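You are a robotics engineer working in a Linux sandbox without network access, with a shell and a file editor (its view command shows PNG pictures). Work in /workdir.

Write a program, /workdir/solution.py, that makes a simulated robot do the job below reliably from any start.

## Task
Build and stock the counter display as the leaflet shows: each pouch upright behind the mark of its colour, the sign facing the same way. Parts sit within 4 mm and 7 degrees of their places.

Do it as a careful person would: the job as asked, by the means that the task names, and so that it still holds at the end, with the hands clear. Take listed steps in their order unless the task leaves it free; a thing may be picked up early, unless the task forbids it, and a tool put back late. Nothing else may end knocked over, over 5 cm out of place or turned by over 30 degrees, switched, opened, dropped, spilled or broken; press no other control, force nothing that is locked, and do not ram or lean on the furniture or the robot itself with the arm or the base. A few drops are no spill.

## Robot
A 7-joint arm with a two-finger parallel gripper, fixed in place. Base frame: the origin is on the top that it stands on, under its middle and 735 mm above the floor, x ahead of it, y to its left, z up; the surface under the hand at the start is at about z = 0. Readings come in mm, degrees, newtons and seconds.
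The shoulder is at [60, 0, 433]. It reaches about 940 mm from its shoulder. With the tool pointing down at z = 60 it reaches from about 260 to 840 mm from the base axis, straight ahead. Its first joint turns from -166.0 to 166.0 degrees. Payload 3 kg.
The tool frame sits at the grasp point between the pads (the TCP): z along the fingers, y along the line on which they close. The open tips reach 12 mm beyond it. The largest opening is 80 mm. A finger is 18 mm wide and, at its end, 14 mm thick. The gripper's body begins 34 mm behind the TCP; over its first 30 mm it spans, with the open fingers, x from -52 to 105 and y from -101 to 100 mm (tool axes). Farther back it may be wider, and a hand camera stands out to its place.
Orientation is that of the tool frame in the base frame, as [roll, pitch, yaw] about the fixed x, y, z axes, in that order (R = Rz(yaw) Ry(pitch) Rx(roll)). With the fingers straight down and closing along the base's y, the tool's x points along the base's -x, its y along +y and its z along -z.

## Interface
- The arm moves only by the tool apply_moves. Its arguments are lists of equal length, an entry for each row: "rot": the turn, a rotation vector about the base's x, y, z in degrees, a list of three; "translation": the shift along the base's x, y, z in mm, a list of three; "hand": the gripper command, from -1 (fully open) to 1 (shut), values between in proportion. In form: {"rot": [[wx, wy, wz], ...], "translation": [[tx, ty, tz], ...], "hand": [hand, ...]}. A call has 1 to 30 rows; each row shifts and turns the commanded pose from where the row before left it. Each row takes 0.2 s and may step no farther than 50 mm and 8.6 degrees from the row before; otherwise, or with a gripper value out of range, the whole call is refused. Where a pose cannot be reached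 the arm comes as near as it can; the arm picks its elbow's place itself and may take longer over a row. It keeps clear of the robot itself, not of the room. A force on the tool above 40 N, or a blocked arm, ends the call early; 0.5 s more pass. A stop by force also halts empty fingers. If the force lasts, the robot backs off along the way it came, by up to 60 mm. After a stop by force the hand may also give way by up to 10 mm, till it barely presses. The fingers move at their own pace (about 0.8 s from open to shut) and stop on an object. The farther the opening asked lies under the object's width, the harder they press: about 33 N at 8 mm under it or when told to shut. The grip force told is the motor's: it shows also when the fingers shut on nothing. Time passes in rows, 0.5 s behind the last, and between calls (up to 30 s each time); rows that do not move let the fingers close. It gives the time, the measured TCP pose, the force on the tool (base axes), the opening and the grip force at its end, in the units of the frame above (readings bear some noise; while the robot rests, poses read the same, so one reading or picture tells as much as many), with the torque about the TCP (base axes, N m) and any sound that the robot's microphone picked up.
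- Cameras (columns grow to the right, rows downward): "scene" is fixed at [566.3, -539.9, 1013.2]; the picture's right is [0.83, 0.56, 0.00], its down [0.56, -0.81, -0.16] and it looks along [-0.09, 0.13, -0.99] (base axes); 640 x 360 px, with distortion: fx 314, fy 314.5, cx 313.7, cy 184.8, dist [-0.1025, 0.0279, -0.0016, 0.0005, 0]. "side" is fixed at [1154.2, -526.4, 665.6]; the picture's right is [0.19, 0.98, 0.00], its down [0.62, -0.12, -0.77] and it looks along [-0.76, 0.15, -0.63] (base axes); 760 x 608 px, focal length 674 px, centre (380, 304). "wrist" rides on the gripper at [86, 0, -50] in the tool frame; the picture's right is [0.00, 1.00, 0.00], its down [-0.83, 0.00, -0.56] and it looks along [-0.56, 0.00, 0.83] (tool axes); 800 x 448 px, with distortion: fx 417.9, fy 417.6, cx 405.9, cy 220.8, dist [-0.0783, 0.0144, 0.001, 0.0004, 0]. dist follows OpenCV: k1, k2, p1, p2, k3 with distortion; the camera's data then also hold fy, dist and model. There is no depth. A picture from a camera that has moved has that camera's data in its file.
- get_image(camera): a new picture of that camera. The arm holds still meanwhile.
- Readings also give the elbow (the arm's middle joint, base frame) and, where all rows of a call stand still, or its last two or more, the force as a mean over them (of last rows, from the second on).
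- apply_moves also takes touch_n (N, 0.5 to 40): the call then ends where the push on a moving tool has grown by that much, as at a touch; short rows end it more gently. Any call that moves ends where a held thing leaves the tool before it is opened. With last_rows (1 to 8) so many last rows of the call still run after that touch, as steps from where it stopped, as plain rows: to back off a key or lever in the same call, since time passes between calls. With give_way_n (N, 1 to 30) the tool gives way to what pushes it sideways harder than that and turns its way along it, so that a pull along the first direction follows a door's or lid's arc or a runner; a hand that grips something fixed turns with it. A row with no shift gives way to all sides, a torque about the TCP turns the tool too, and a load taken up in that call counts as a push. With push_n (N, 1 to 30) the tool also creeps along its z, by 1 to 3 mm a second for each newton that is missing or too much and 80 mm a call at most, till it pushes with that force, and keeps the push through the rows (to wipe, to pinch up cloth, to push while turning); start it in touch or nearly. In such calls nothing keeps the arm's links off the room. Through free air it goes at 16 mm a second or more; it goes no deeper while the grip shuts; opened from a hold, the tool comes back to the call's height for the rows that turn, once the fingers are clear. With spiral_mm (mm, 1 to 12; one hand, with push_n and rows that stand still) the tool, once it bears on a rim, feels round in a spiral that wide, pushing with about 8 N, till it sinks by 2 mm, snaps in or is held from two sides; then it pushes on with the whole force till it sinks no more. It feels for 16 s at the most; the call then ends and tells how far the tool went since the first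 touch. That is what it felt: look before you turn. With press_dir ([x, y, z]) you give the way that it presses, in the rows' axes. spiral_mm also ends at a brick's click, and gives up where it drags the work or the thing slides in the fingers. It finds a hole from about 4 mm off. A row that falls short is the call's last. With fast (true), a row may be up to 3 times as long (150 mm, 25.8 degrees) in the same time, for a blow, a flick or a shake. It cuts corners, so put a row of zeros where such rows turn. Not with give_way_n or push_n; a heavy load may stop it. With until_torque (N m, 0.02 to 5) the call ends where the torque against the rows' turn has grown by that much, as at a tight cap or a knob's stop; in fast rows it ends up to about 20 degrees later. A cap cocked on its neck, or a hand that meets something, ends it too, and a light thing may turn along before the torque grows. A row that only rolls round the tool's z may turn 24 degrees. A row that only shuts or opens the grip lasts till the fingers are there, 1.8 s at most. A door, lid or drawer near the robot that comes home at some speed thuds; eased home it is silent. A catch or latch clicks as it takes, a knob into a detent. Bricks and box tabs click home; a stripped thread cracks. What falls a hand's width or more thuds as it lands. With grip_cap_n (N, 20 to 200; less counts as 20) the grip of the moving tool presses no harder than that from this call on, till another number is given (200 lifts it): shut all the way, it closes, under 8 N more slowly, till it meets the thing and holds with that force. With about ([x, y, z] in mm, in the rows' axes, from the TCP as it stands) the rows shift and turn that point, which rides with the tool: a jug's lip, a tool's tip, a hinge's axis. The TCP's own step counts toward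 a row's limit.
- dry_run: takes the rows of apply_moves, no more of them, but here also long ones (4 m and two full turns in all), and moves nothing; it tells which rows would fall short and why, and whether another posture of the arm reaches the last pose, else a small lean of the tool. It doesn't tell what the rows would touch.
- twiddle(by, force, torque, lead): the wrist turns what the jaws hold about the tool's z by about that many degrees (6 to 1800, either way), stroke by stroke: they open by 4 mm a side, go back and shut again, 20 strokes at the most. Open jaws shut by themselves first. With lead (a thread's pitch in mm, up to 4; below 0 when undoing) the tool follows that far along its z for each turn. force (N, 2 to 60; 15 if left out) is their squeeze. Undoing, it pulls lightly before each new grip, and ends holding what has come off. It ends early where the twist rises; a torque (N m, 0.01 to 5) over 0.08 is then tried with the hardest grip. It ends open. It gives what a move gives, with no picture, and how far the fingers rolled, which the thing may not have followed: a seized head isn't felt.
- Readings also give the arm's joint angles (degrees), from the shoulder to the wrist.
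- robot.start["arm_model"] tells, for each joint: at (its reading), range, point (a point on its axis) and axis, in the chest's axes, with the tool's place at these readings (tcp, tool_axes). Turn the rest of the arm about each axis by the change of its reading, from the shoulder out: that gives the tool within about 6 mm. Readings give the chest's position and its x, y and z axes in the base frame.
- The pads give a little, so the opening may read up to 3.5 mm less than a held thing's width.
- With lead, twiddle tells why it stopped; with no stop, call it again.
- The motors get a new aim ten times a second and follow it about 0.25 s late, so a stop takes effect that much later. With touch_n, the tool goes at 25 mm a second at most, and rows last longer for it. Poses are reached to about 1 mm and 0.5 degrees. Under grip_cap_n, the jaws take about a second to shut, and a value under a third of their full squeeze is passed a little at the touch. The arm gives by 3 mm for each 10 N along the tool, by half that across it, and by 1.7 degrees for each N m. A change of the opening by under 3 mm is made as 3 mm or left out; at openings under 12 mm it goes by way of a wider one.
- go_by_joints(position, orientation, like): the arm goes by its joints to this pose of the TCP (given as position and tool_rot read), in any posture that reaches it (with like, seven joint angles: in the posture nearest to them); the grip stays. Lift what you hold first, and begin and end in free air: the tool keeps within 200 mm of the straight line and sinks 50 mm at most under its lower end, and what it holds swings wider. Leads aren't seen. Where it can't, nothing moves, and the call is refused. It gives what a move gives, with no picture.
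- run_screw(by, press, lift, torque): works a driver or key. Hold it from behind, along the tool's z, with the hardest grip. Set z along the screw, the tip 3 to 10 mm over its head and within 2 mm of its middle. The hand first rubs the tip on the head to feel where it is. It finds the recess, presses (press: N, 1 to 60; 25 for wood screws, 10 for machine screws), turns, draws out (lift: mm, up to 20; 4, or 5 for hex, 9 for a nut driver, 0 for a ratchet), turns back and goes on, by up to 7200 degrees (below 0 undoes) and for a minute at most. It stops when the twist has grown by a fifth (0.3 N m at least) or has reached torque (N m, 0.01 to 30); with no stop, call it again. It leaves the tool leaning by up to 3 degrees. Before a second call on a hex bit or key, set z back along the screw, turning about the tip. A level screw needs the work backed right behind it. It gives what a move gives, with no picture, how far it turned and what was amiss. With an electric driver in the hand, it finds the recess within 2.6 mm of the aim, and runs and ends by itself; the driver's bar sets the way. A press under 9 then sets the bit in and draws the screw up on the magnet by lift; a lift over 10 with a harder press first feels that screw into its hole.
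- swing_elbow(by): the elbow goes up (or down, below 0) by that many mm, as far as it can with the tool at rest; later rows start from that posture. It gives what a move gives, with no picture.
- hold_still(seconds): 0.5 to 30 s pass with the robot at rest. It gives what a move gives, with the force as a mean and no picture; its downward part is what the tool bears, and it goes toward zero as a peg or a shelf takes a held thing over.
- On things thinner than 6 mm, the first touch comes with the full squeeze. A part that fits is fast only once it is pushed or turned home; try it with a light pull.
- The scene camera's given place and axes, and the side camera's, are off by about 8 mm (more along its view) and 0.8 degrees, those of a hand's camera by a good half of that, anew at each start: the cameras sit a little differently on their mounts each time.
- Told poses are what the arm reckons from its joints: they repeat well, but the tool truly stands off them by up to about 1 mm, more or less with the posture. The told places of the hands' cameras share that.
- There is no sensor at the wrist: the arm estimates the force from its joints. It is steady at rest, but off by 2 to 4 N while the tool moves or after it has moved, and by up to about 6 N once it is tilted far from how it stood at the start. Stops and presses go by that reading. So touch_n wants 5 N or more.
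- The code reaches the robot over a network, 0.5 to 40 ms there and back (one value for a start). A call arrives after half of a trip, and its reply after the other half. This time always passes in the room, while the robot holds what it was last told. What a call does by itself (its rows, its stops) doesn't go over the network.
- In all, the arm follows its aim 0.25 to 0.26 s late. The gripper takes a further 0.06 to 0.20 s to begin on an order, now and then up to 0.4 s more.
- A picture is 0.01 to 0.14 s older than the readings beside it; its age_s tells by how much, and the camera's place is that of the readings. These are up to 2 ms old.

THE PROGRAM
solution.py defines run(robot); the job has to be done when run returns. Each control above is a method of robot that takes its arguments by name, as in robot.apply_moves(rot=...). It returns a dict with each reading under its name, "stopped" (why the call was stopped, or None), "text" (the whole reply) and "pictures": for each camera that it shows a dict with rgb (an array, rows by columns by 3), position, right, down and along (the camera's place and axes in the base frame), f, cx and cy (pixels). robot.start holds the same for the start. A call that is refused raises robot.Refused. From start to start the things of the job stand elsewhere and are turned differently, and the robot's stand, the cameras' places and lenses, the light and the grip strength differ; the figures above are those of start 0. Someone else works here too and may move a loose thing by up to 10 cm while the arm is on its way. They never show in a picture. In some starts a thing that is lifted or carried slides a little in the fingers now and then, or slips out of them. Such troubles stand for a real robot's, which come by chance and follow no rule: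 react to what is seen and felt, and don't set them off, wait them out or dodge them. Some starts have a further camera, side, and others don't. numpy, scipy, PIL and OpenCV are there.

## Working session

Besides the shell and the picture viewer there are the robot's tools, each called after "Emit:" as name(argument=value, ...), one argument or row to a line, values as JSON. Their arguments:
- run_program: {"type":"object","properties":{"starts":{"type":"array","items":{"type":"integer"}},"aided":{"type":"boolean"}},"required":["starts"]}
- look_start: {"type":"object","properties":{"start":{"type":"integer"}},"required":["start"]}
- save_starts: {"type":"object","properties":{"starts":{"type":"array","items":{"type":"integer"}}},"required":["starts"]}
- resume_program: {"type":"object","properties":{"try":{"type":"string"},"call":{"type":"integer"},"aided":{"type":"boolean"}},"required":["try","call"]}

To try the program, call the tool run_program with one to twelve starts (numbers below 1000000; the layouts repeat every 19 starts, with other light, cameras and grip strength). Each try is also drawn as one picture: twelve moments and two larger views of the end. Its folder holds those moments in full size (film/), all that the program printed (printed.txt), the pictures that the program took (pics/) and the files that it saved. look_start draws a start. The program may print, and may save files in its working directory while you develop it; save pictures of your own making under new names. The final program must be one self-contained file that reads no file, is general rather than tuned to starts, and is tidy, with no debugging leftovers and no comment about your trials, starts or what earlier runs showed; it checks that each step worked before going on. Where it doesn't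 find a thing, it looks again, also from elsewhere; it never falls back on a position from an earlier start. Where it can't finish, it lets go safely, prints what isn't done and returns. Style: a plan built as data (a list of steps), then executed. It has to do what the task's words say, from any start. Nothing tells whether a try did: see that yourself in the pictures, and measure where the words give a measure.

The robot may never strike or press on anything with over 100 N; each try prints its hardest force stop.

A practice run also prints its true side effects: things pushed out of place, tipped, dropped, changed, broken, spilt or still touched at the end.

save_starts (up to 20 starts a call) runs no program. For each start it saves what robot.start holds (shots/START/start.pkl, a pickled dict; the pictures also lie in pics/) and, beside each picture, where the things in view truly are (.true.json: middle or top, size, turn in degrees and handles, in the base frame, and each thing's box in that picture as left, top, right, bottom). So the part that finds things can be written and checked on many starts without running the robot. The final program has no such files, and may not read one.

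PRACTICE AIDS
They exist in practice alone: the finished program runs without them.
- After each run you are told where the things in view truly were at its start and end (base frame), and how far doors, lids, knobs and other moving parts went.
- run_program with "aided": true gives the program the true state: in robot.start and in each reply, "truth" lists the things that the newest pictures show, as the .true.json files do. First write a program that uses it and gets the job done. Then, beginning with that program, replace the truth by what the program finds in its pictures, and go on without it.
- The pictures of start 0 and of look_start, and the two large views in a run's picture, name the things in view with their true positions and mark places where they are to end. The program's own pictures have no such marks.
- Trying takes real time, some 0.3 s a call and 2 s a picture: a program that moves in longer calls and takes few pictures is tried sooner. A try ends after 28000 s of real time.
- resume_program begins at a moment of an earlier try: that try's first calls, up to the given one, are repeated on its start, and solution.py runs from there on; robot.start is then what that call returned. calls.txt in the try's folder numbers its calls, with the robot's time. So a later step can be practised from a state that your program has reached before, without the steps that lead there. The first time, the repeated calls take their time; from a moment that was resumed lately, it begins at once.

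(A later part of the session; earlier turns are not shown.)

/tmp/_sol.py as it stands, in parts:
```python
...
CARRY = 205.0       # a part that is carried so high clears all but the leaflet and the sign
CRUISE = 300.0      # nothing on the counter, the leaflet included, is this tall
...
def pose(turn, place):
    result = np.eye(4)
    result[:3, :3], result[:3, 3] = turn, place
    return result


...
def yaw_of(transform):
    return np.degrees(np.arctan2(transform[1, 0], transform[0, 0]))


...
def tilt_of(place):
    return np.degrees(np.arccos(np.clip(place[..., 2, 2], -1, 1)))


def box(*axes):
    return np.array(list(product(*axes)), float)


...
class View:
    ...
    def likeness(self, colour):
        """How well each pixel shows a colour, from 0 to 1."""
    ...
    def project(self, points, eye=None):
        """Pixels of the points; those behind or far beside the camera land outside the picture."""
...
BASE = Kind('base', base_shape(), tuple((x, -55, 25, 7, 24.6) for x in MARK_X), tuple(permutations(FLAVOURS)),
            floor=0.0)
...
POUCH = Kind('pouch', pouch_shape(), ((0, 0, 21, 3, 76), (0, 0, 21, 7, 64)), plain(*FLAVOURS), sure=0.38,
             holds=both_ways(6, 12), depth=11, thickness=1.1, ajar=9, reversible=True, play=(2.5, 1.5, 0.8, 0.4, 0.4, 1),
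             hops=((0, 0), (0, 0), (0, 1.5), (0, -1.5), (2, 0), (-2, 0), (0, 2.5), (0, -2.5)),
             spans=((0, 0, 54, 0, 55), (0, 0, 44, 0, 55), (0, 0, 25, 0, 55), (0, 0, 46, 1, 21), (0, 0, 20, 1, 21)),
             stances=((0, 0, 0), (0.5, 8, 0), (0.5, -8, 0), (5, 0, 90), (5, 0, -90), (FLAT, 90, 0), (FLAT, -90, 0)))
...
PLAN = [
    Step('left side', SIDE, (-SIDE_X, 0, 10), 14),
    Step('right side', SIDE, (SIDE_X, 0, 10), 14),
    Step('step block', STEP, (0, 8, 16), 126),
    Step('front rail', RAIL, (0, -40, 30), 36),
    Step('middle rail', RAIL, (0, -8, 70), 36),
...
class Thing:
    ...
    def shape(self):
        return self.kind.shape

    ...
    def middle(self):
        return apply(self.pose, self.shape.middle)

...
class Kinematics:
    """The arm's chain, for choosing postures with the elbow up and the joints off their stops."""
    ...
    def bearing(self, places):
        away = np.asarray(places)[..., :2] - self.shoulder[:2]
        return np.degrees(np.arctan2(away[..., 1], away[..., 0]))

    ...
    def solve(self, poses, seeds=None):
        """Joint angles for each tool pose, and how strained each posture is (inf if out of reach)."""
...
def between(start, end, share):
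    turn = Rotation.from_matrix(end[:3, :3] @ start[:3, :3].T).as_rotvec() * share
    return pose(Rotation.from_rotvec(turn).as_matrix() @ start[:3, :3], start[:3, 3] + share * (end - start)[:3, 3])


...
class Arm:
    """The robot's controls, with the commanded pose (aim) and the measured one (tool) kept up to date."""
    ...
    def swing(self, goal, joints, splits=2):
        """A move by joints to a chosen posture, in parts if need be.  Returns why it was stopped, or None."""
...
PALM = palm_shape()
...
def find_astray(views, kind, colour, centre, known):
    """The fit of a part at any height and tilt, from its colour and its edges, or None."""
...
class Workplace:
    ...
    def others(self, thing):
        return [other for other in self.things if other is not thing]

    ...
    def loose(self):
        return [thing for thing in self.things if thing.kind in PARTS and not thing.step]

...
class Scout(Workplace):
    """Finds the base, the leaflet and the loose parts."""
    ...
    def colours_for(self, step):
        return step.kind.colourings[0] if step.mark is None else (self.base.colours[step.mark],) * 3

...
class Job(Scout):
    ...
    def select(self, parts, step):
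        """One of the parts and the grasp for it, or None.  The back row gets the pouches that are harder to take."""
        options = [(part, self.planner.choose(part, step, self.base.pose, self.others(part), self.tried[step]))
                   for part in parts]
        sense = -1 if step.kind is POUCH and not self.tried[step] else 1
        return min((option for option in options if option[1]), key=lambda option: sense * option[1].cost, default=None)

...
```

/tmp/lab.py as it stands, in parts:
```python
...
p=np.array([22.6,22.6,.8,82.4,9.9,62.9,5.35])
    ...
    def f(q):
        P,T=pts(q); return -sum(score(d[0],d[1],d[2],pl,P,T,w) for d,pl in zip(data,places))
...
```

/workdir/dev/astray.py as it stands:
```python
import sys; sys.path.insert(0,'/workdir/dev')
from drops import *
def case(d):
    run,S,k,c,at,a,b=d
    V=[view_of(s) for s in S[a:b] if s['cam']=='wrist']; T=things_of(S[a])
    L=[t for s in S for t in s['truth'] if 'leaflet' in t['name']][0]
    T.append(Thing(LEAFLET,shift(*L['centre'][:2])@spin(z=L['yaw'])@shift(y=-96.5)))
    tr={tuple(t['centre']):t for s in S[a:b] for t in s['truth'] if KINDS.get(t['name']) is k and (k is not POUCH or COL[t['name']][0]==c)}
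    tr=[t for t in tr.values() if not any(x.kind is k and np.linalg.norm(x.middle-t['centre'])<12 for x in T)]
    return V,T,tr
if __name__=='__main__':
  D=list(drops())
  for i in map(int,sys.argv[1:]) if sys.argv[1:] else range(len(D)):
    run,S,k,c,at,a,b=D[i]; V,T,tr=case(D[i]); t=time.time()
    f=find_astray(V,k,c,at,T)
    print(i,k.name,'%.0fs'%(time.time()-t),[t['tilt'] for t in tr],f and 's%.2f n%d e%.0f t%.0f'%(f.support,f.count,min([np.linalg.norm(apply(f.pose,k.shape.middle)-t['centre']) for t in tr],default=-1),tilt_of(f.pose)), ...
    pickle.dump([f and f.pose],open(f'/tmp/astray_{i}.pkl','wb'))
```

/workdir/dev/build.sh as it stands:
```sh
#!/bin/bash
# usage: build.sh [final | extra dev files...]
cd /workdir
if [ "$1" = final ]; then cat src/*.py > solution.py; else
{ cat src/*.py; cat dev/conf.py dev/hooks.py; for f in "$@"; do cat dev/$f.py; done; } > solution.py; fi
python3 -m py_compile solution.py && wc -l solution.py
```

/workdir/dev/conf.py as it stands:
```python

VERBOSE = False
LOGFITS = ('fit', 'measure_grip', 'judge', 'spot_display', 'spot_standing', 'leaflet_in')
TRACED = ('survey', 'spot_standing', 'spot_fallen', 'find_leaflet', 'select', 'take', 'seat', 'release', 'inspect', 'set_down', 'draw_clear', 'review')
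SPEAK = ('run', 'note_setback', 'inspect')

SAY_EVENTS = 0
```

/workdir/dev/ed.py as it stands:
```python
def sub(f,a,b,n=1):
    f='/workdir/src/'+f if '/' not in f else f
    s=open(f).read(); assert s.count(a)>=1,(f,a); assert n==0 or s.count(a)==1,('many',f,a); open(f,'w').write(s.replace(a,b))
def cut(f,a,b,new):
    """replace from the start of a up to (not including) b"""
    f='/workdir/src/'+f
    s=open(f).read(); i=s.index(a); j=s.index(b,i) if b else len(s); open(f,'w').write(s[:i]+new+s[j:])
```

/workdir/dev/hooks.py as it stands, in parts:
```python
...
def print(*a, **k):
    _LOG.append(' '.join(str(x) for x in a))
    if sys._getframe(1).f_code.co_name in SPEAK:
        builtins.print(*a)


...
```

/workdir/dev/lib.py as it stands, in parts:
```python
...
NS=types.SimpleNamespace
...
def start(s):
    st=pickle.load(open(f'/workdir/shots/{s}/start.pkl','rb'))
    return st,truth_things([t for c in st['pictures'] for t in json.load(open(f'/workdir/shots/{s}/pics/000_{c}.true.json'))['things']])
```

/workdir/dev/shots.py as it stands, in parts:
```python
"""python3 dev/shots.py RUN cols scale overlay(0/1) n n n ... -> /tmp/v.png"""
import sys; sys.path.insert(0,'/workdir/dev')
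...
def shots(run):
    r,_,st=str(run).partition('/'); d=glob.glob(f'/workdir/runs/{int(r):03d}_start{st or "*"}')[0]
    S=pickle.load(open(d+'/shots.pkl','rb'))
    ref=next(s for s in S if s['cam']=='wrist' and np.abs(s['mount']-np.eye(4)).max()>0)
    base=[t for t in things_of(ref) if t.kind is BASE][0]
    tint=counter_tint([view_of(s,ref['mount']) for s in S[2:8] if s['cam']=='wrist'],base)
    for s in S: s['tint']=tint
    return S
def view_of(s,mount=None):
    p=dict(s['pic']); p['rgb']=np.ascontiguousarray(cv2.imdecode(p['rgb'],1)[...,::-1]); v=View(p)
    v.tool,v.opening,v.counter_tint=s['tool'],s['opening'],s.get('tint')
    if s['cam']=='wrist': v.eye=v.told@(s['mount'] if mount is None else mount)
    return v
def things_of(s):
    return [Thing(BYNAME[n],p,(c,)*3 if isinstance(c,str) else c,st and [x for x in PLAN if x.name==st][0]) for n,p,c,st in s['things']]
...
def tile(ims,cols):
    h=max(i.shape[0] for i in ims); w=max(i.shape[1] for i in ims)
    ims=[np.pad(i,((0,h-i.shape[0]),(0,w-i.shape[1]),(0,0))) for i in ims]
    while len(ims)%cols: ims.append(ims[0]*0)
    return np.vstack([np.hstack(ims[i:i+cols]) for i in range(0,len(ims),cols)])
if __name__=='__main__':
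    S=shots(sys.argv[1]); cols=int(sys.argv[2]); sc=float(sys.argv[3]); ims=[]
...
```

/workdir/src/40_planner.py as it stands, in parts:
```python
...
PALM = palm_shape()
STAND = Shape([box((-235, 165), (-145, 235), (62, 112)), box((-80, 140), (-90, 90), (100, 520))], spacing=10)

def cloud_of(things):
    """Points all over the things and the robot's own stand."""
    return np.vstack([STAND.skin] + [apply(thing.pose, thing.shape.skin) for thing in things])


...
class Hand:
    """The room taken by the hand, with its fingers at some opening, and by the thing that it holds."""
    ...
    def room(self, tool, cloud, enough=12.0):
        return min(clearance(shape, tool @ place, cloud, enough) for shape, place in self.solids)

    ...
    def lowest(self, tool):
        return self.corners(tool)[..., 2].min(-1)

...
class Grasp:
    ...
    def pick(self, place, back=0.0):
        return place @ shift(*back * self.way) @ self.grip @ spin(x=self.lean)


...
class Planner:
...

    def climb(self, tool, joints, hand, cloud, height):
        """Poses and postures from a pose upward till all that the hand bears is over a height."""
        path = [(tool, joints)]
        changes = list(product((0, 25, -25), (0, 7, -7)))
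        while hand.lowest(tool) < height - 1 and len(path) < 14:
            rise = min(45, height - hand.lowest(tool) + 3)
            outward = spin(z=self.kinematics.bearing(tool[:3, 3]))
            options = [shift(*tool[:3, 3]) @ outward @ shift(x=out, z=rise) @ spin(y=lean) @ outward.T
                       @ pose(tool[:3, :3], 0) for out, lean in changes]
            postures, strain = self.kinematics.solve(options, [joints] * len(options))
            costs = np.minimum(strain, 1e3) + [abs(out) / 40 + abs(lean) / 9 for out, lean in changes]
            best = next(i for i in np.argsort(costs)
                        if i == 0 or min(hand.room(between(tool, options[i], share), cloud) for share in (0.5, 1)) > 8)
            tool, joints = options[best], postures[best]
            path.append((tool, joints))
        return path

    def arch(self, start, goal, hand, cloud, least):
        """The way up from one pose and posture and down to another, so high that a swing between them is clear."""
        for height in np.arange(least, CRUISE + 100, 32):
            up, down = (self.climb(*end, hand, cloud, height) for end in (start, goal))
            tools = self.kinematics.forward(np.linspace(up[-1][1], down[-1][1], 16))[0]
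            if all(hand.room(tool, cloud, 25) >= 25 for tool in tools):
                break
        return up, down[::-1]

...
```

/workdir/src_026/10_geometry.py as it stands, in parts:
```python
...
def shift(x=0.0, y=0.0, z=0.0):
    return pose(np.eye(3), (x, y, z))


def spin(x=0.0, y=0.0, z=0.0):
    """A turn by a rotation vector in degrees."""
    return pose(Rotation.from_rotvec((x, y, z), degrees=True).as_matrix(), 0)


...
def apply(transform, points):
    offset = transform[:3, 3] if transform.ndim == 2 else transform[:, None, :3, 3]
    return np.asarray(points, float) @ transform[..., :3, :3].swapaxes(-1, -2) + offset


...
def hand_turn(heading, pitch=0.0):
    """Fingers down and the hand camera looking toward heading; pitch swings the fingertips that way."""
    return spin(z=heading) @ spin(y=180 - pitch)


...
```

```bash
cd /workdir; grep -n "def palm_shape" -A14 src/10_geometry.py; grep -n "def hand_turn" -A5 src/10_geometry.py; cat > dev/x3.py <<'EOF'


def run(robot):
    arm = Arm(robot)
    out = []
    for y in (0, 90, -150):
        home = shift(430, y, 260) @ hand_turn(90, 0)
        arm.swing(home, arm.kinematics.solve([home])[0][0])
        for z in (60, 100, 140, 200, 280):
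            for lean in (0, 12, 25):
                last = None
                for x in range(330, 120, -6):
                    goal = shift(x, y, z) @ spin(y=lean) @ hand_turn(90, 0)
                    mid = shift(400, y, z) @ spin(y=lean) @ hand_turn(90, 0)
                    rows = [(Rotation.from_matrix(b[:3, :3] @ a[:3, :3].T).as_rotvec(degrees=True).tolist(), (b - a)[:3, 3].tolist()) for a, b in ((arm.aim, mid), (mid, goal))]
                    text = robot.dry_run(rot=[r for r, _ in rows], translation=[t for _, t in rows], hand=[-1, -1])['text']
                    if 'short' in text:
                        palm = apply(goal, PALM.skin)
                        d = np.linalg.norm(palm[:, :2] - (60, 0), axis=1)
                        out.append(f'y {y} z {z} lean {lean} x {x} palm r {d.min():.0f} at z {palm[d.argmin(), 2]:.0f} j {arm.kinematics.solve([goal])[0][0].round()} | {text[:200]}')
                        break
    open('log.txt', 'w').write('\n'.join(out))
EOF
dev/build.sh x3
```

```text
204:def palm_shape():
205-    """The hand without its fingers: body, counter block, wrist, camera and the camera's stalk."""
206-    camera = apply(shift(86, 0, -50) @ spin(y=-34), box((-17, 17), (-17, 17), (-32, 0)))
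207-    stalk = np.vstack([box((22,), (-7, 7), (-103, -87)), box((92,), (-7, 7), (-81, -65))])
208-    return Shape([box((-24, 24), (-101, 100), (-110, -34)), box((-52, -22), (-20, 20), (-95, -34)),
209-                  box((-50, 50), (-101, 50), (-260, -100)), camera, stalk])
61:def hand_turn(heading, pitch=0.0):
62-    """Fingers down and the hand camera looking toward heading; pitch swings the fingertips that way."""
63-    return spin(z=heading) @ spin(y=180 - pitch)
64-
65-
66-def tilt_of(place):
2249 solution.py
```

Emit:
run_program(
  starts=[11],
  aided=true,
)

```text
start 11: the program ran to its end; ended at 15 s after 891 calls; force stops 0; side effects: none; picture: runs/034_start11/film.png
truly, at the start (base frame, mm): display base middle [325.0, -247.0, 12.0], turned -168.0 degrees; display side middle [205.0, -642.0, 90.0], turned 87.0 degrees; display side middle [209.0, -552.0, 90.0], turned 87.0 degrees; blue step block middle [400.0, 9.0, 37.0], turned 91.0 degrees; pink rail middle [420.0, -602.0, 24.0], turned 87.0 degrees; pink rail middle [380.0, -600.0, 24.0], turned 87.0 degrees; pink rail middle [340.0, -598.0, 24.0], turned 87.0 degrees; yellow sign board middle [300.0, -596.0, 40.0], turned 87.0 degrees; chilli pouch middle [339.0, -72.0, 52.0], turned 91.0 degrees; lime pouch middle [337.0, 8.0, 52.0], turned 91.0 degrees; cheese pouch middle [336.0, 88.0, 52.0], turned 91.0 degrees; cheese pouch middle [259.0, -73.0, 52.0], turned 91.0 degrees; chilli pouch middle [257.0, 7.0, 52.0], turned 91.0 degrees; lime pouch middle [256.0, 87.0, 52.0], turned 91.0 degrees; pouch tray middle [292.0, 8.0, 13.0], turned 91.0 degrees
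truly, at the end (base frame, mm): display base middle [325.0, -247.0, 12.0], turned -168.0 degrees; display side middle [205.0, -642.0, 90.0], turned 87.0 degrees; display side middle [209.0, -552.0, 90.0], turned 87.0 degrees; blue step block middle [400.0, 9.0, 37.0], turned 91.0 degrees; pink rail middle [420.0, -602.0, 24.0], turned 87.0 degrees; pink rail middle [380.0, -600.0, 24.0], turned 87.0 degrees; pink rail middle [340.0, -598.0, 24.0], turned 87.0 degrees; yellow sign board middle [300.0, -596.0, 40.0], turned 87.0 degrees; chilli pouch middle [339.0, -72.0, 52.0], turned 91.0 degrees; lime pouch middle [337.0, 8.0, 52.0], turned 91.0 degrees; cheese pouch middle [336.0, 88.0, 52.0], turned 91.0 degrees; cheese pouch middle [259.0, -73.0, 52.0], turned 91.0 degrees; chilli pouch middle [257.0, 7.0, 52.0], turned 91.0 degrees; lime pouch middle [256.0, 87.0, 52.0], turned 91.0 degrees; pouch tray middle [292.0, 8.0, 13.0], turned 91.0 degrees
```

```bash
cd /workdir; head -2 runs/034_start11/log.txt | cut -c1-330; sed -e 's/out of reach, approached as far as the arm can//' runs/034_start11/log.txt | python3 -c "
import sys,re
for l in sys.stdin:
    a,b=l.split('|'); m=re.search(r'\(row \d+: (.*?);',b); print(re.sub(' +',' ',a).replace('.',''), (m[1] if m else b)[:45].strip())
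"
```

```text
y 0 z 60 lean 0 x 264 palm r 104 at z 165 j [  0.  38.  -0. 176.  -0. -33. -90.] | would fall short: row 2 (row 2: joint 4, 6 at its end (1 is at the shoulder); short by 8.0 mm and 0.0 degrees; no clear posture reaches the last pose from here; it does with the tool turned by [-15.0,
y 0 z 60 lean 12 x 240 palm r 89 at z 114 j [ -20.   37.   30.  169.   59.  -19. -139.] | would fall short: row 2 (row 2: the arm would meet the robot's body; short by 6.0 mm and 0.0 degrees; no clear posture reaches the last pose from here; it does with the tool turned by [-10.0, 11.0, 2.
y 0 z 60 lean 0 x 264 palm r 104 at z 165 j [ 0 38 -0 176 -0 -33 -90]  joint 4, 6 at its end (1 is at the shoulder)
y 0 z 60 lean 12 x 240 palm r 89 at z 114 j [ -20 37 30 169 59 -19 -139]  the arm would meet the robot's body
y 0 z 60 lean 25 x 228 palm r 92 at z 133 j [ 0 28 0 171 0 6 -90]  the arm would meet the robot's body
y 0 z 100 lean 0 x 264 palm r 104 at z 205 j [ 2 23 -2 181 -2 -25 -88]  joint 4, 6 at its end (1 is at the shoulder)
y 0 z 100 lean 12 x 246 palm r 95 at z 154 j [-31 19 8 171 -80 7 -32]  the arm would meet the robot's body
y 0 z 100 lean 25 x 228 palm r 92 at z 173 j [ 47 20 -29 172 49 23 -123]  the arm would meet the robot's body
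y 0 z 140 lean 0 x 258 palm r 98 at z 245 j [ 0 6 -0 187 -0 -13 -90]  the arm would meet the robot's body
y 0 z 140 lean 12 x 252 palm r 101 at z 194 j [ 0 1 -0 182 0 9 -90]  joint 4 at its end (1 is at the shoulder)
y 0 z 140 lean 25 x 216 palm r 80 at z 213 j [ 0 0 -0 180 0 25 -90]  the arm would meet the robot's body
y 0 z 200 lean 0 x 312 palm r 152 at z 305 j [ 4 -16 -7 182 -8 14 -85]  joint 4 at its end (1 is at the shoulder)
y 0 z 200 lean 12 x 270 palm r 119 at z 254 j [ 0 -21 -1 182 -1 31 -90]  joint 4 at its end (1 is at the shoulder)
y 0 z 200 lean 25 x 216 palm r 80 at z 273 j [ 0 -23 -0 183 -0 45 -90]  joint 4 at its end (1 is at the shoulder)
y 0 z 280 lean 0 x 306 palm r 146 at z 385 j [ 2 -44 -4 182 -4 42 -87]  the arm would meet the robot's body
y 0 z 280 lean 12 x 270 palm r 119 at z 334 j [ 0 -44 -1 180 -1 56 -90]  the arm would meet the robot's body
y 0 z 280 lean 25 x 204 palm r 68 at z 353 j [ 1 -50 -1 182 -1 73 -90]  joint 4 at its end (1 is at the shoulder)
y 90 z 60 lean 0 x 246 palm r 108 at z 170 j [ 26 37 -0 175 -0 -33 -64]  joint 4, 6 at its end (1 is at the shoulder)
y 90 z 60 lean 12 x 210 palm r 89 at z 114 j [ -9 43 40 170 58 -25 -118]  the arm would meet the robot's body
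y 90 z 60 lean 25 x 198 palm r 90 at z 133 j [ 35 29 4 166 69 15 -121]  the arm would meet the robot's body
y 90 z 100 lean 0 x 228 palm r 95 at z 203 j [ 29 25 -1 183 -1 -28 -61]  the arm would meet the robot's body
y 90 z 100 lean 12 x 216 palm r 93 at z 154 j [ 46 18 2 170 91 8 -134]  the arm would meet the robot's body
y 90 z 100 lean 25 x 198 palm r 90 at z 173 j [ 56 17 -15 172 62 23 -112]  the arm would meet the robot's body
y 90 z 140 lean 0 x 228 palm r 95 at z 243 j [ 28 6 -0 188 -0 -14 -62]  joint 4, 6 at its end (1 is at the shoulder)
y 90 z 140 lean 12 x 234 palm r 106 at z 194 j [ 56 2 -18 180 44 11 -97]  joint 4 at its end (1 is at the shoulder)
y 90 z 140 lean 25 x 192 palm r 86 at z 213 j [ 35 0 -2 180 33 25 -90]  the arm would meet the robot's body
y 90 z 200 lean 0 x 300 palm r 155 at z 310 j [ 23 -15 -4 181 -4 14 -67]  the arm would meet the robot's body
y 90 z 200 lean 12 x 264 palm r 131 at z 254 j [ 2 -20 29 179 29 32 -88]  the arm would meet the robot's body
y 90 z 200 lean 25 x 216 palm r 104 at z 273 j [ 7 -20 21 179 25 46 -86]  the arm would meet the robot's body
y 90 z 280 lean 0 x 306 palm r 160 at z 390 j [ 21 -39 -1 179 -1 39 -69]  the arm would meet the robot's body
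y 90 z 280 lean 12 x 252 palm r 121 at z 334 j [ -9 -53 42 178 39 66 -96]  the arm would meet the robot's body
y 90 z 280 lean 25 x 204 palm r 95 at z 353 j [ -7 -51 39 177 35 78 -94]  the arm would meet the robot's body
y -150 z 60 lean 12 x 132 palm r 109 at z 168 j [ -19 43 -32 177 -27 -29 -112]  the arm would meet the robot's body
y -150 z 60 lean 25 x 132 palm r 119 at z 99 j [-63 28 -2 165 -94 22 -58]  the arm would meet the robot's body
y -150 z 140 lean 12 x 192 palm r 133 at z 194 j [-70 3 10 178 -62 12 -88]  joint 4 at its end (1 is at the shoulder)
y -150 z 140 lean 25 x 150 palm r 127 at z 213 j [-60 1 3 178 -55 26 -92]  joint 4 at its end (1 is at the shoulder)
y -150 z 200 lean 0 x 264 palm r 163 at z 310 j [ -33 -16 -6 182 -7 14 -122]  joint 4 at its end (1 is at the shoulder)
y -150 z 200 lean 12 x 222 palm r 145 at z 254 j [ -9 -23 -44 179 -46 36 -97]  joint 4 at its end (1 is at the shoulder)
y -150 z 200 lean 25 x 174 palm r 132 at z 273 j [-17 -22 -33 179 -43 47 -99]  joint 4 at its end (1 is at the shoulder)
y -150 z 280 lean 0 x 252 palm r 156 at z 390 j [ -35 -45 -5 182 -5 42 -125]  joint 2, 4 at its end (1 is at the shoulder)
y -150 z 280 lean 12 x 210 palm r 139 at z 334 j [ 4 -68 -58 177 -57 81 -89]  the arm would meet the robot's body
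y -150 z 280 lean 25 x 168 palm r 130 at z 353 j [ -0 -59 -50 176 -50 86 -93]  the arm would meet the robot's body
```

```bash
cd /workdir; cat dev/plan.py
```

```text
import sys; sys.path.insert(0,'/workdir/dev')
from astray import *
D=list(drops())
for i in map(int,sys.argv[1:]):
    run,S,k,c,at,a,b=D[i]; V,T,tr=case(D[i]); P=pickle.load(open(f'/tmp/astray_{i}.pkl','rb'))[0]
    st,_=start(int(run.split('/')[1])); PL=Planner(Kinematics(st)); B=[t for t in T if t.kind is BASE][0]
    step=[s for s in PLAN if s.kind is k][0]; th=Thing(k,P,(c,)*3,astray=True); t=time.time()
    g=PL.choose(th,step,B.pose,T); t1=time.time()-t
    line=f'{i} {k.name} at {th.middle.round()} tilt {tilt_of(P):.0f} {t1:.0f}s '
    if g is None:
        j=Scout.__new__(Scout); j.views=[view_of(s,S[a]['mount']) for s in S[:14] if s['cam']=='wrist']+V; j.things=T+[th]; j.base=B; t=time.time()
        r=PL.drag(th,step,B.pose,T,j.ground())
        print(line,'drag',r and (r[0][:3,3].round(),(r[1]-r[0])[:3,3].round(),round(180-tilt_of(r[0]))),'%.0fs'%(time.time()-t),flush=True); continue
    line+=f"{'final' if g.seat is not None else 'pinch'} c={g.cost:.1f} w={g.width:.0f} grip={g.grip[:3,3].round()} pitch={180-tilt_of(g.pick(P)):.0f} spare={g.spare}"
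    if g.seat is None:
        j=Scout.__new__(Scout); j.views=[view_of(s,S[a]['mount']) for s in S[:14] if s['cam']=='wrist']+V; j.things=T; j.base=B; t=time.time()
        pl=PL.park(th,g.grip,g.ajar,step,B.pose,T,j.ground())
        line+=' park %.0fs '%(time.time()-t)
        if pl is None: line+='NONE'
        else:
            q=PL.choose(replace(th,pose=pl),step,B.pose,T)
            line+=f"{pl[:3,3].round()} up={pl[2,:3].round(1)} pitch={180-tilt_of(pl@g.grip):.0f} next={q and (round(q.cost,1),q.seat is not None)}"
    print(line,flush=True)
```

```bash
cd /workdir; cat > /tmp/e.py <<'EOF'
import sys; sys.path.insert(0,'/workdir/dev')
from ed import *
cut('40_planner.py', '    def climb(', '    def arch(', '''    def climb(self, tool, joints, hand, cloud, height):
        """Poses and postures from a pose upward till all that the hand bears is over a height.

        Close to the robot and at the end of its reach, the way slants and the hand leans.
        """
        path = [(tool, joints)]
        changes = list(product((1, 0.4), (0, 25, -25, 45), (0, 7, -7, 14)))
        efforts = [4 * (1 - share) + abs(out) / 40 + abs(lean) / 9 for share, out, lean in changes]
        while hand.lowest(tool) < height - 1 and len(path) < 16:
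            rise = min(45, height - hand.lowest(tool) + 3)
            outward = spin(z=self.kinematics.bearing(tool[:3, 3]))
            options = [shift(*tool[:3, 3]) @ outward @ shift(x=out, z=share * rise) @ spin(y=lean) @ outward.T
                       @ pose(tool[:3, :3], 0) for share, out, lean in changes]
            postures, strain = self.kinematics.solve(options, [joints] * len(options))
            least = min(8, hand.room(tool, cloud) - 0.5)
            best = next(i for i in np.argsort(np.minimum(strain, 1e3) + efforts) if i == 0 or min(
                hand.room(between(tool, options[i], share), cloud) for share in (0.5, 1)) > max(2, least))
            tool, joints = options[best], postures[best]
            path.append((tool, joints))
        return path

''')
sub('40_planner.py', 'box((-80, 140), (-90, 90), (100, 520))', 'box((-80, 158), (-90, 90), (100, 520))')
EOF
python3 /tmp/e.py
cat > dev/reach.py <<'EOF'
import sys; sys.path.insert(0,'/workdir/dev')
from lib import *
for n in map(int,sys.argv[1:]):
    st,T=start(n); K=Kinematics(st); job=Scout.__new__(Job); job.planner=P=Planner(K); job.things=T; job.tried=defaultdict(list); job.held=None
    job.base=B=[t for t in T if t.kind is BASE][0]; B.colours=('green','yellow','red')
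    for t in T:
        if t.colours is None: t.colours=t.kind.colourings[0]
    t0=time.time(); out=[]
    for step in PLAN:
        parts=[p for p in job.loose() if p.kind is step.kind and p.colours==job.colours_for(step)]
        c=job.select(parts,step)
        if not c: out.append(f'{step.name}: NONE'); continue
        part,g=c; cloud=cloud_of(job.others(part)); full=cloud_of(T); worst=[]
        seat=B.pose@g.seat
        for tool,hand,cl,h in ((g.pick(part.pose,g.depth+18),Hand(g.ajar),full,CRUISE),(shift(z=22)@g.pick(part.pose),Hand(g.width,part,g.grip),cloud,CARRY),
                             (shift(z=CARRY-step.seat[2])@seat@g.grip,Hand(g.width,part,g.grip),cloud,CARRY+30),(shift(z=step.kind.depth+12)@seat@g.grip,Hand(g.ajar),cloud,CRUISE)):
            j,s=K.solve([tool]); path=P.climb(tool,j[0],hand,cl,h)
            worst.append(K.solve([a for a,_ in path],[b for _,b in path])[1].max())
        j=K.solve([g.pick(part.pose)])[0][0]
        if max(worst)>4 or g.cost>8: out.append(f'{step.name} c={g.cost:.1f} pitch {180-tilt_of(g.grip):.0f} lean {g.lean} r={np.linalg.norm(part.middle[:2]):.0f} j4,5={j[3]:.0f},{j[4]:.0f} {np.round(worst,1)}')
        part.pose,part.step=B.pose@shift(*step.seat)@spin(z=yaw_of(g.seat)),step
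    print(n,'%.0fs'%(time.time()-t0),*out,sep='\n   ' if out else ' ',flush=True)
EOF
export OMP_NUM_THREADS=1; (python3 dev/reach.py 11 0 1 2 3 4 5 6 7 > /tmp/a.txt 2>&1 & python3 dev/reach.py 8 9 10 12 13 14 15 16 17 18 > /tmp/b.txt 2>&1; wait); cat /tmp/a.txt /tmp/b.txt
```

```text
11
   54s
   back middle pouch c=11.1 pitch 36 lean 0 r=269 j4,5=164,58 [1.2 0.9 0.  0.1]
   back left pouch c=12.4 pitch 29 lean -5 r=270 j4,5=166,-54 [2.1 1.7 0.  0. ]
   back right pouch c=16.5 pitch 29 lean -10 r=257 j4,5=168,-70 [4.3 3.6 0.1 0. ]
0 29s
1 33s
2 36s
3 38s
4 35s
5 33s
6 30s
7
   32s
   right side c=6.0 pitch 22 lean 0 r=276 j4,5=162,-5 [0.6 0.8 4.6 3.4]
   step block c=10.3 pitch 8 lean 0 r=868 j4,5=50,-60 [5.4 5.7 0.  0. ]
8 33s
9 30s
10 30s
12 39s
13
   37s
   step block c=9.4 pitch 8 lean 0 r=873 j4,5=50,-49 [3.2 3.3 2.  2. ]
   back middle pouch c=11.7 pitch 22 lean 5 r=916 j4,5=42,8 [0.5 0.7 0.  0.5]
14 35s
15 31s
16 28s
17 25s
18
   31s
   step block c=17.5 pitch 0 lean -5 r=871 j4,5=45,-66 [6.1 6.5 0.  0. ]
```

```bash
cd /workdir; cat > dev/pdrops.py <<'EOF'
import sys,re; sys.path.insert(0,'/workdir/dev')
from shots import *
def cases():
    for st in (0,3,5,6,9,13,16):
        S=shots(f'33/{st}')
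        for l in open(f'/workdir/runs/033_start{st}/log.txt'):
            m=re.match(r'DROP (\w+) \[(.*?)\] (\d+) (\d+) (\d+) (\[.*\]) (\S+) (\d+)',l)
            if m: yield NS(run=st,S=S,colour=m[1],at=np.array(m[2].split(),float),far=range(int(m[3]),int(m[4])-1),near=range(int(m[4]),int(m[5])),centre=np.array(eval(m[6])),yaw=float(m[7]),tilt=int(m[8]))
    for run,colour,at,far,near,centre,yaw,tilt in (('32/4','yellow',(67,379,46),(85,86,87),(),(-127,416,28),-38,90),('32/4','red',(148,430,0),(144,145,146),(),(72,426,34),-96,90),
            ('32/1','yellow',(-94,-446,46),(166,167,168),(157,158,159),(-93,-457,46),0,0)):
        yield NS(run=run,S=shots(run),colour=colour,at=np.array(at,float),far=far,near=near,centre=np.array(centre,float),yaw=yaw,tilt=tilt)
def known(c,n):
    return [t for t in things_of(c.S[n]) if not (t.kind is POUCH and np.linalg.norm(t.middle-c.centre)<14)]
def views(c,ns): return [view_of(c.S[i]) for i in ns]
def crop(v,at,im=None,half=110,s=1):
    im=np.ascontiguousarray(v.rgb[...,::-1]) if im is None else im
    p=v.project(np.array(at,float))*s
    return cv2.getRectSubPix(im,(int(2*half*s),int(2*half*s)),tuple(map(float,p)))
def say(f,c):
    return '%-26s'%('none' if not f else 's%.2f n%3d e%3.0f dt%3.0f'%(f.support,f.count,np.linalg.norm(apply(f.pose,POUCH.shape.middle)-c.centre),tilt_of(f.pose)-c.tilt))
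if __name__=='__main__':
    ims=[]
    for i,c in enumerate(cases()):
        if len(c.near):
            im=crop(views(c,c.near[:1])[0],c.centre,half=100); cv2.putText(im,f'{i} t{c.tilt}',(4,16),0,.55,(255,255,255),2); ims.append(im)
    cv2.imwrite('/tmp/v.png',tile(ims,8))
EOF
cat > dev/peval0.py <<'EOF'
import sys; sys.path.insert(0,'/workdir/dev')
from pdrops import *
for i,c in enumerate(cases()):
    if i%2!=int(sys.argv[1]): continue
    t=time.time(); f=find_astray(views(c,c.far),POUCH,c.colour,c.at,known(c,c.far[0]))
    g=find_astray(views(c,c.near),POUCH,c.colour,c.centre,known(c,c.near[0])) if len(c.near) else None
    print('%2d %-6s t%3d'%(i,c.colour,c.tilt),say(f,c),say(g,c),'%.0fs'%(time.time()-t),flush=True)
EOF
export OMP_NUM_THREADS=1; python3 dev/pdrops.py; (python3 dev/peval0.py 0 > /tmp/a.txt 2>&1 & python3 dev/peval0.py 1 > /tmp/b.txt 2>&1; wait); sort -n /tmp/a.txt /tmp/b.txt
```

```text
 0 yellow t 90 s0.85 n 84 e  2 dt  3      s0.77 n140 e  2 dt -7      25s
 1 red    t  0 s0.75 n 99 e  2 dt  1      s0.65 n172 e  1 dt  2      28s
 2 yellow t  0 none                       none                       27s
 3 green  t 90 none                       none                       11s
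 4 red    t 90 s0.83 n 91 e  3 dt  1      s0.72 n137 e  2 dt -2      23s
 5 yellow t 80 s0.87 n 84 e  1 dt -1      s0.84 n137 e  1 dt -1      17s
 6 green  t  0 s0.52 n104 e  3 dt  4      s0.51 n169 e  1 dt  1      33s
 7 red    t110 s0.87 n 78 e  2 dt  1      s0.77 n 83 e  1 dt  0      25s
 8 green  t  0 s0.72 n 99 e  3 dt  5      s0.65 n158 e  2 dt  1      30s
 9 red    t 90 s0.88 n 67 e  1 dt  0      none                       26s
10 yellow t  0 s0.78 n 99 e  2 dt  4      s0.64 n167 e  1 dt  1      32s
11 green  t  0 s0.80 n 98 e  1 dt  2      s0.64 n183 e  1 dt  2      24s
12 red    t 90 s0.86 n 84 e  1 dt -3      s0.80 n130 e  1 dt -1      21s
13 yellow t110 s0.84 n 60 e  1 dt  2      s0.77 n104 e  1 dt -1      26s
14 green  t 90 s0.86 n 49 e  2 dt -3      s0.91 n137 e  2 dt -1      13s
15 red    t 90 s0.77 n 84 e  2 dt -3      s0.77 n135 e  1 dt -2      28s
16 yellow t 90 s0.84 n 84 e  2 dt  4      s0.84 n128 e  2 dt -3      13s
17 green  t  0 s0.68 n 89 e  2 dt  2      s0.68 n159 e  1 dt  2      27s
18 red    t154 s0.56 n 55 e235 dt-57      s0.51 n 90 e238 dt-67      22s
19 yellow t 90 s0.45 n 98 e  6 dt-10      s0.73 n 52 e266 dt -9      23s
20 green  t  0 s0.75 n 91 e  2 dt  4      s0.59 n186 e  1 dt  1      28s
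21 yellow t  0 none                       none                       28s
22 green  t  0 s0.87 n 86 e205 dt 88      s0.77 n 73 e205 dt 89      20s
23 red    t 90 none                       none                       10s
24 yellow t  0 s0.75 n 90 e  2 dt  2      s0.67 n162 e  1 dt  0      28s
25 green  t 90 none                       none                       29s
26 red    t 90 s0.80 n 84 e159 dt -3      none                       25s
27 yellow t 90 s0.84 n 87 e  6 dt -7      s0.80 n137 e  4 dt -4      17s
28 green  t 49 s0.83 n 87 e  3 dt -0      s0.82 n141 e  3 dt  0      14s
29 red    t 90 s0.88 n 80 e  3 dt -2      s0.88 n130 e  3 dt -1      13s
30 green  t 90 s0.94 n 80 e  3 dt -0      s0.95 n137 e  3 dt  0      14s
31 red    t 98 s0.93 n 80 e  3 dt -1      s0.72 n132 e  2 dt -1      20s
32 yellow t  0 s0.75 n 97 e  3 dt  1      s0.71 n153 e  2 dt  1      26s
33 green  t 90 s0.88 n 69 e  2 dt  0      s0.93 n123 e  2 dt  0      14s
34 red    t 85 s0.84 n 87 e  3 dt -5      s0.67 n137 e  1 dt -0      22s
35 yellow t 90 none                       none                       26s
36 green  t 90 s0.85 n 51 e  2 dt  1      s0.95 n132 e  2 dt  1      14s
37 red    t 93 s0.95 n 87 e  2 dt -1      s0.90 n135 e  2 dt -0      14s
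38 yellow t 90 none                       none                       1s
39 red    t 90 none                       none                       5s
40 yellow t  0 s0.45 n 87 e307 dt 41      none                       20s
```

View /tmp/v.png

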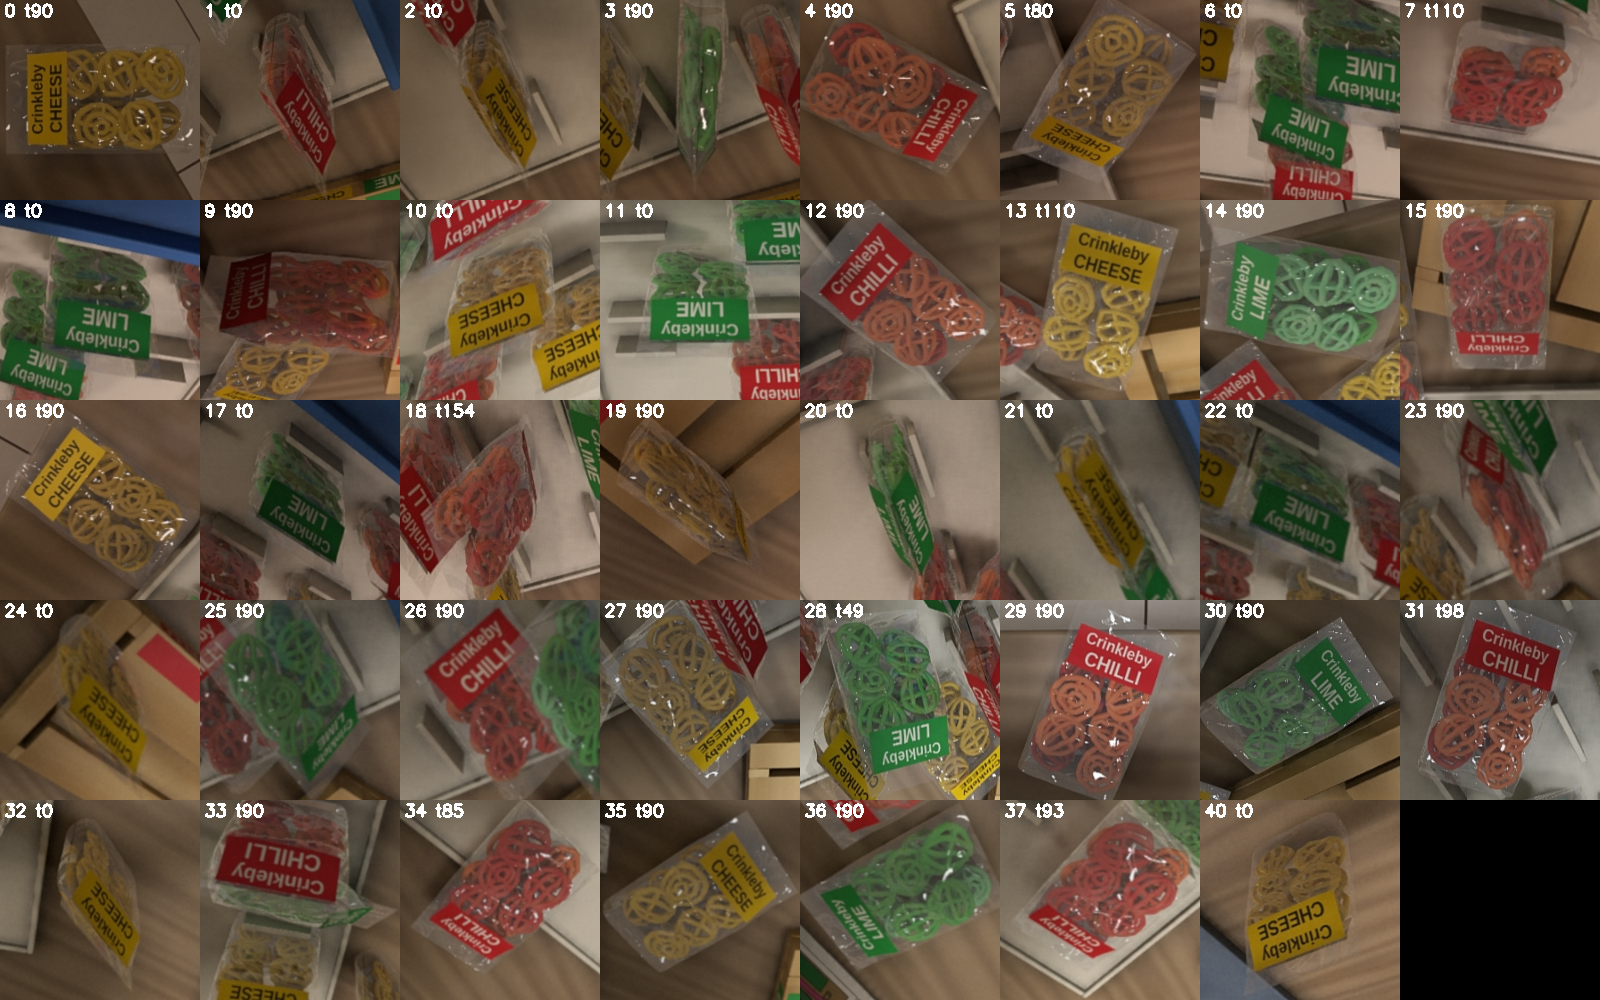

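```bash
cd /workdir; cat > /tmp/t.py <<'EOF'
import sys; sys.path.insert(0,'/workdir/dev')
from pdrops import *
C=list(cases()); ims=[]
for i in map(int,sys.argv[1:]):
    c=C[i]
    for v in views(c,list(c.near)[:4] or list(c.far)+[c.far[0]]) + views(c,c.far[:1])*(0<len(c.near)<4):
        a=crop(v,c.centre,half=90); b=crop(v,c.centre,cv2.cvtColor((v.likeness(c.colour).clip(0,1)*255).astype(np.uint8),cv2.COLOR_GRAY2BGR),half=90)
        cv2.putText(a,f'{i}',(4,16),0,.55,(255,255,255),2); ims+=[a,b]
cv2.imwrite('/tmp/v.png',tile(ims,8))
EOF
python3 /tmp/t.py 2 3 19 23 38 39 40
```

```text
(no output)
```

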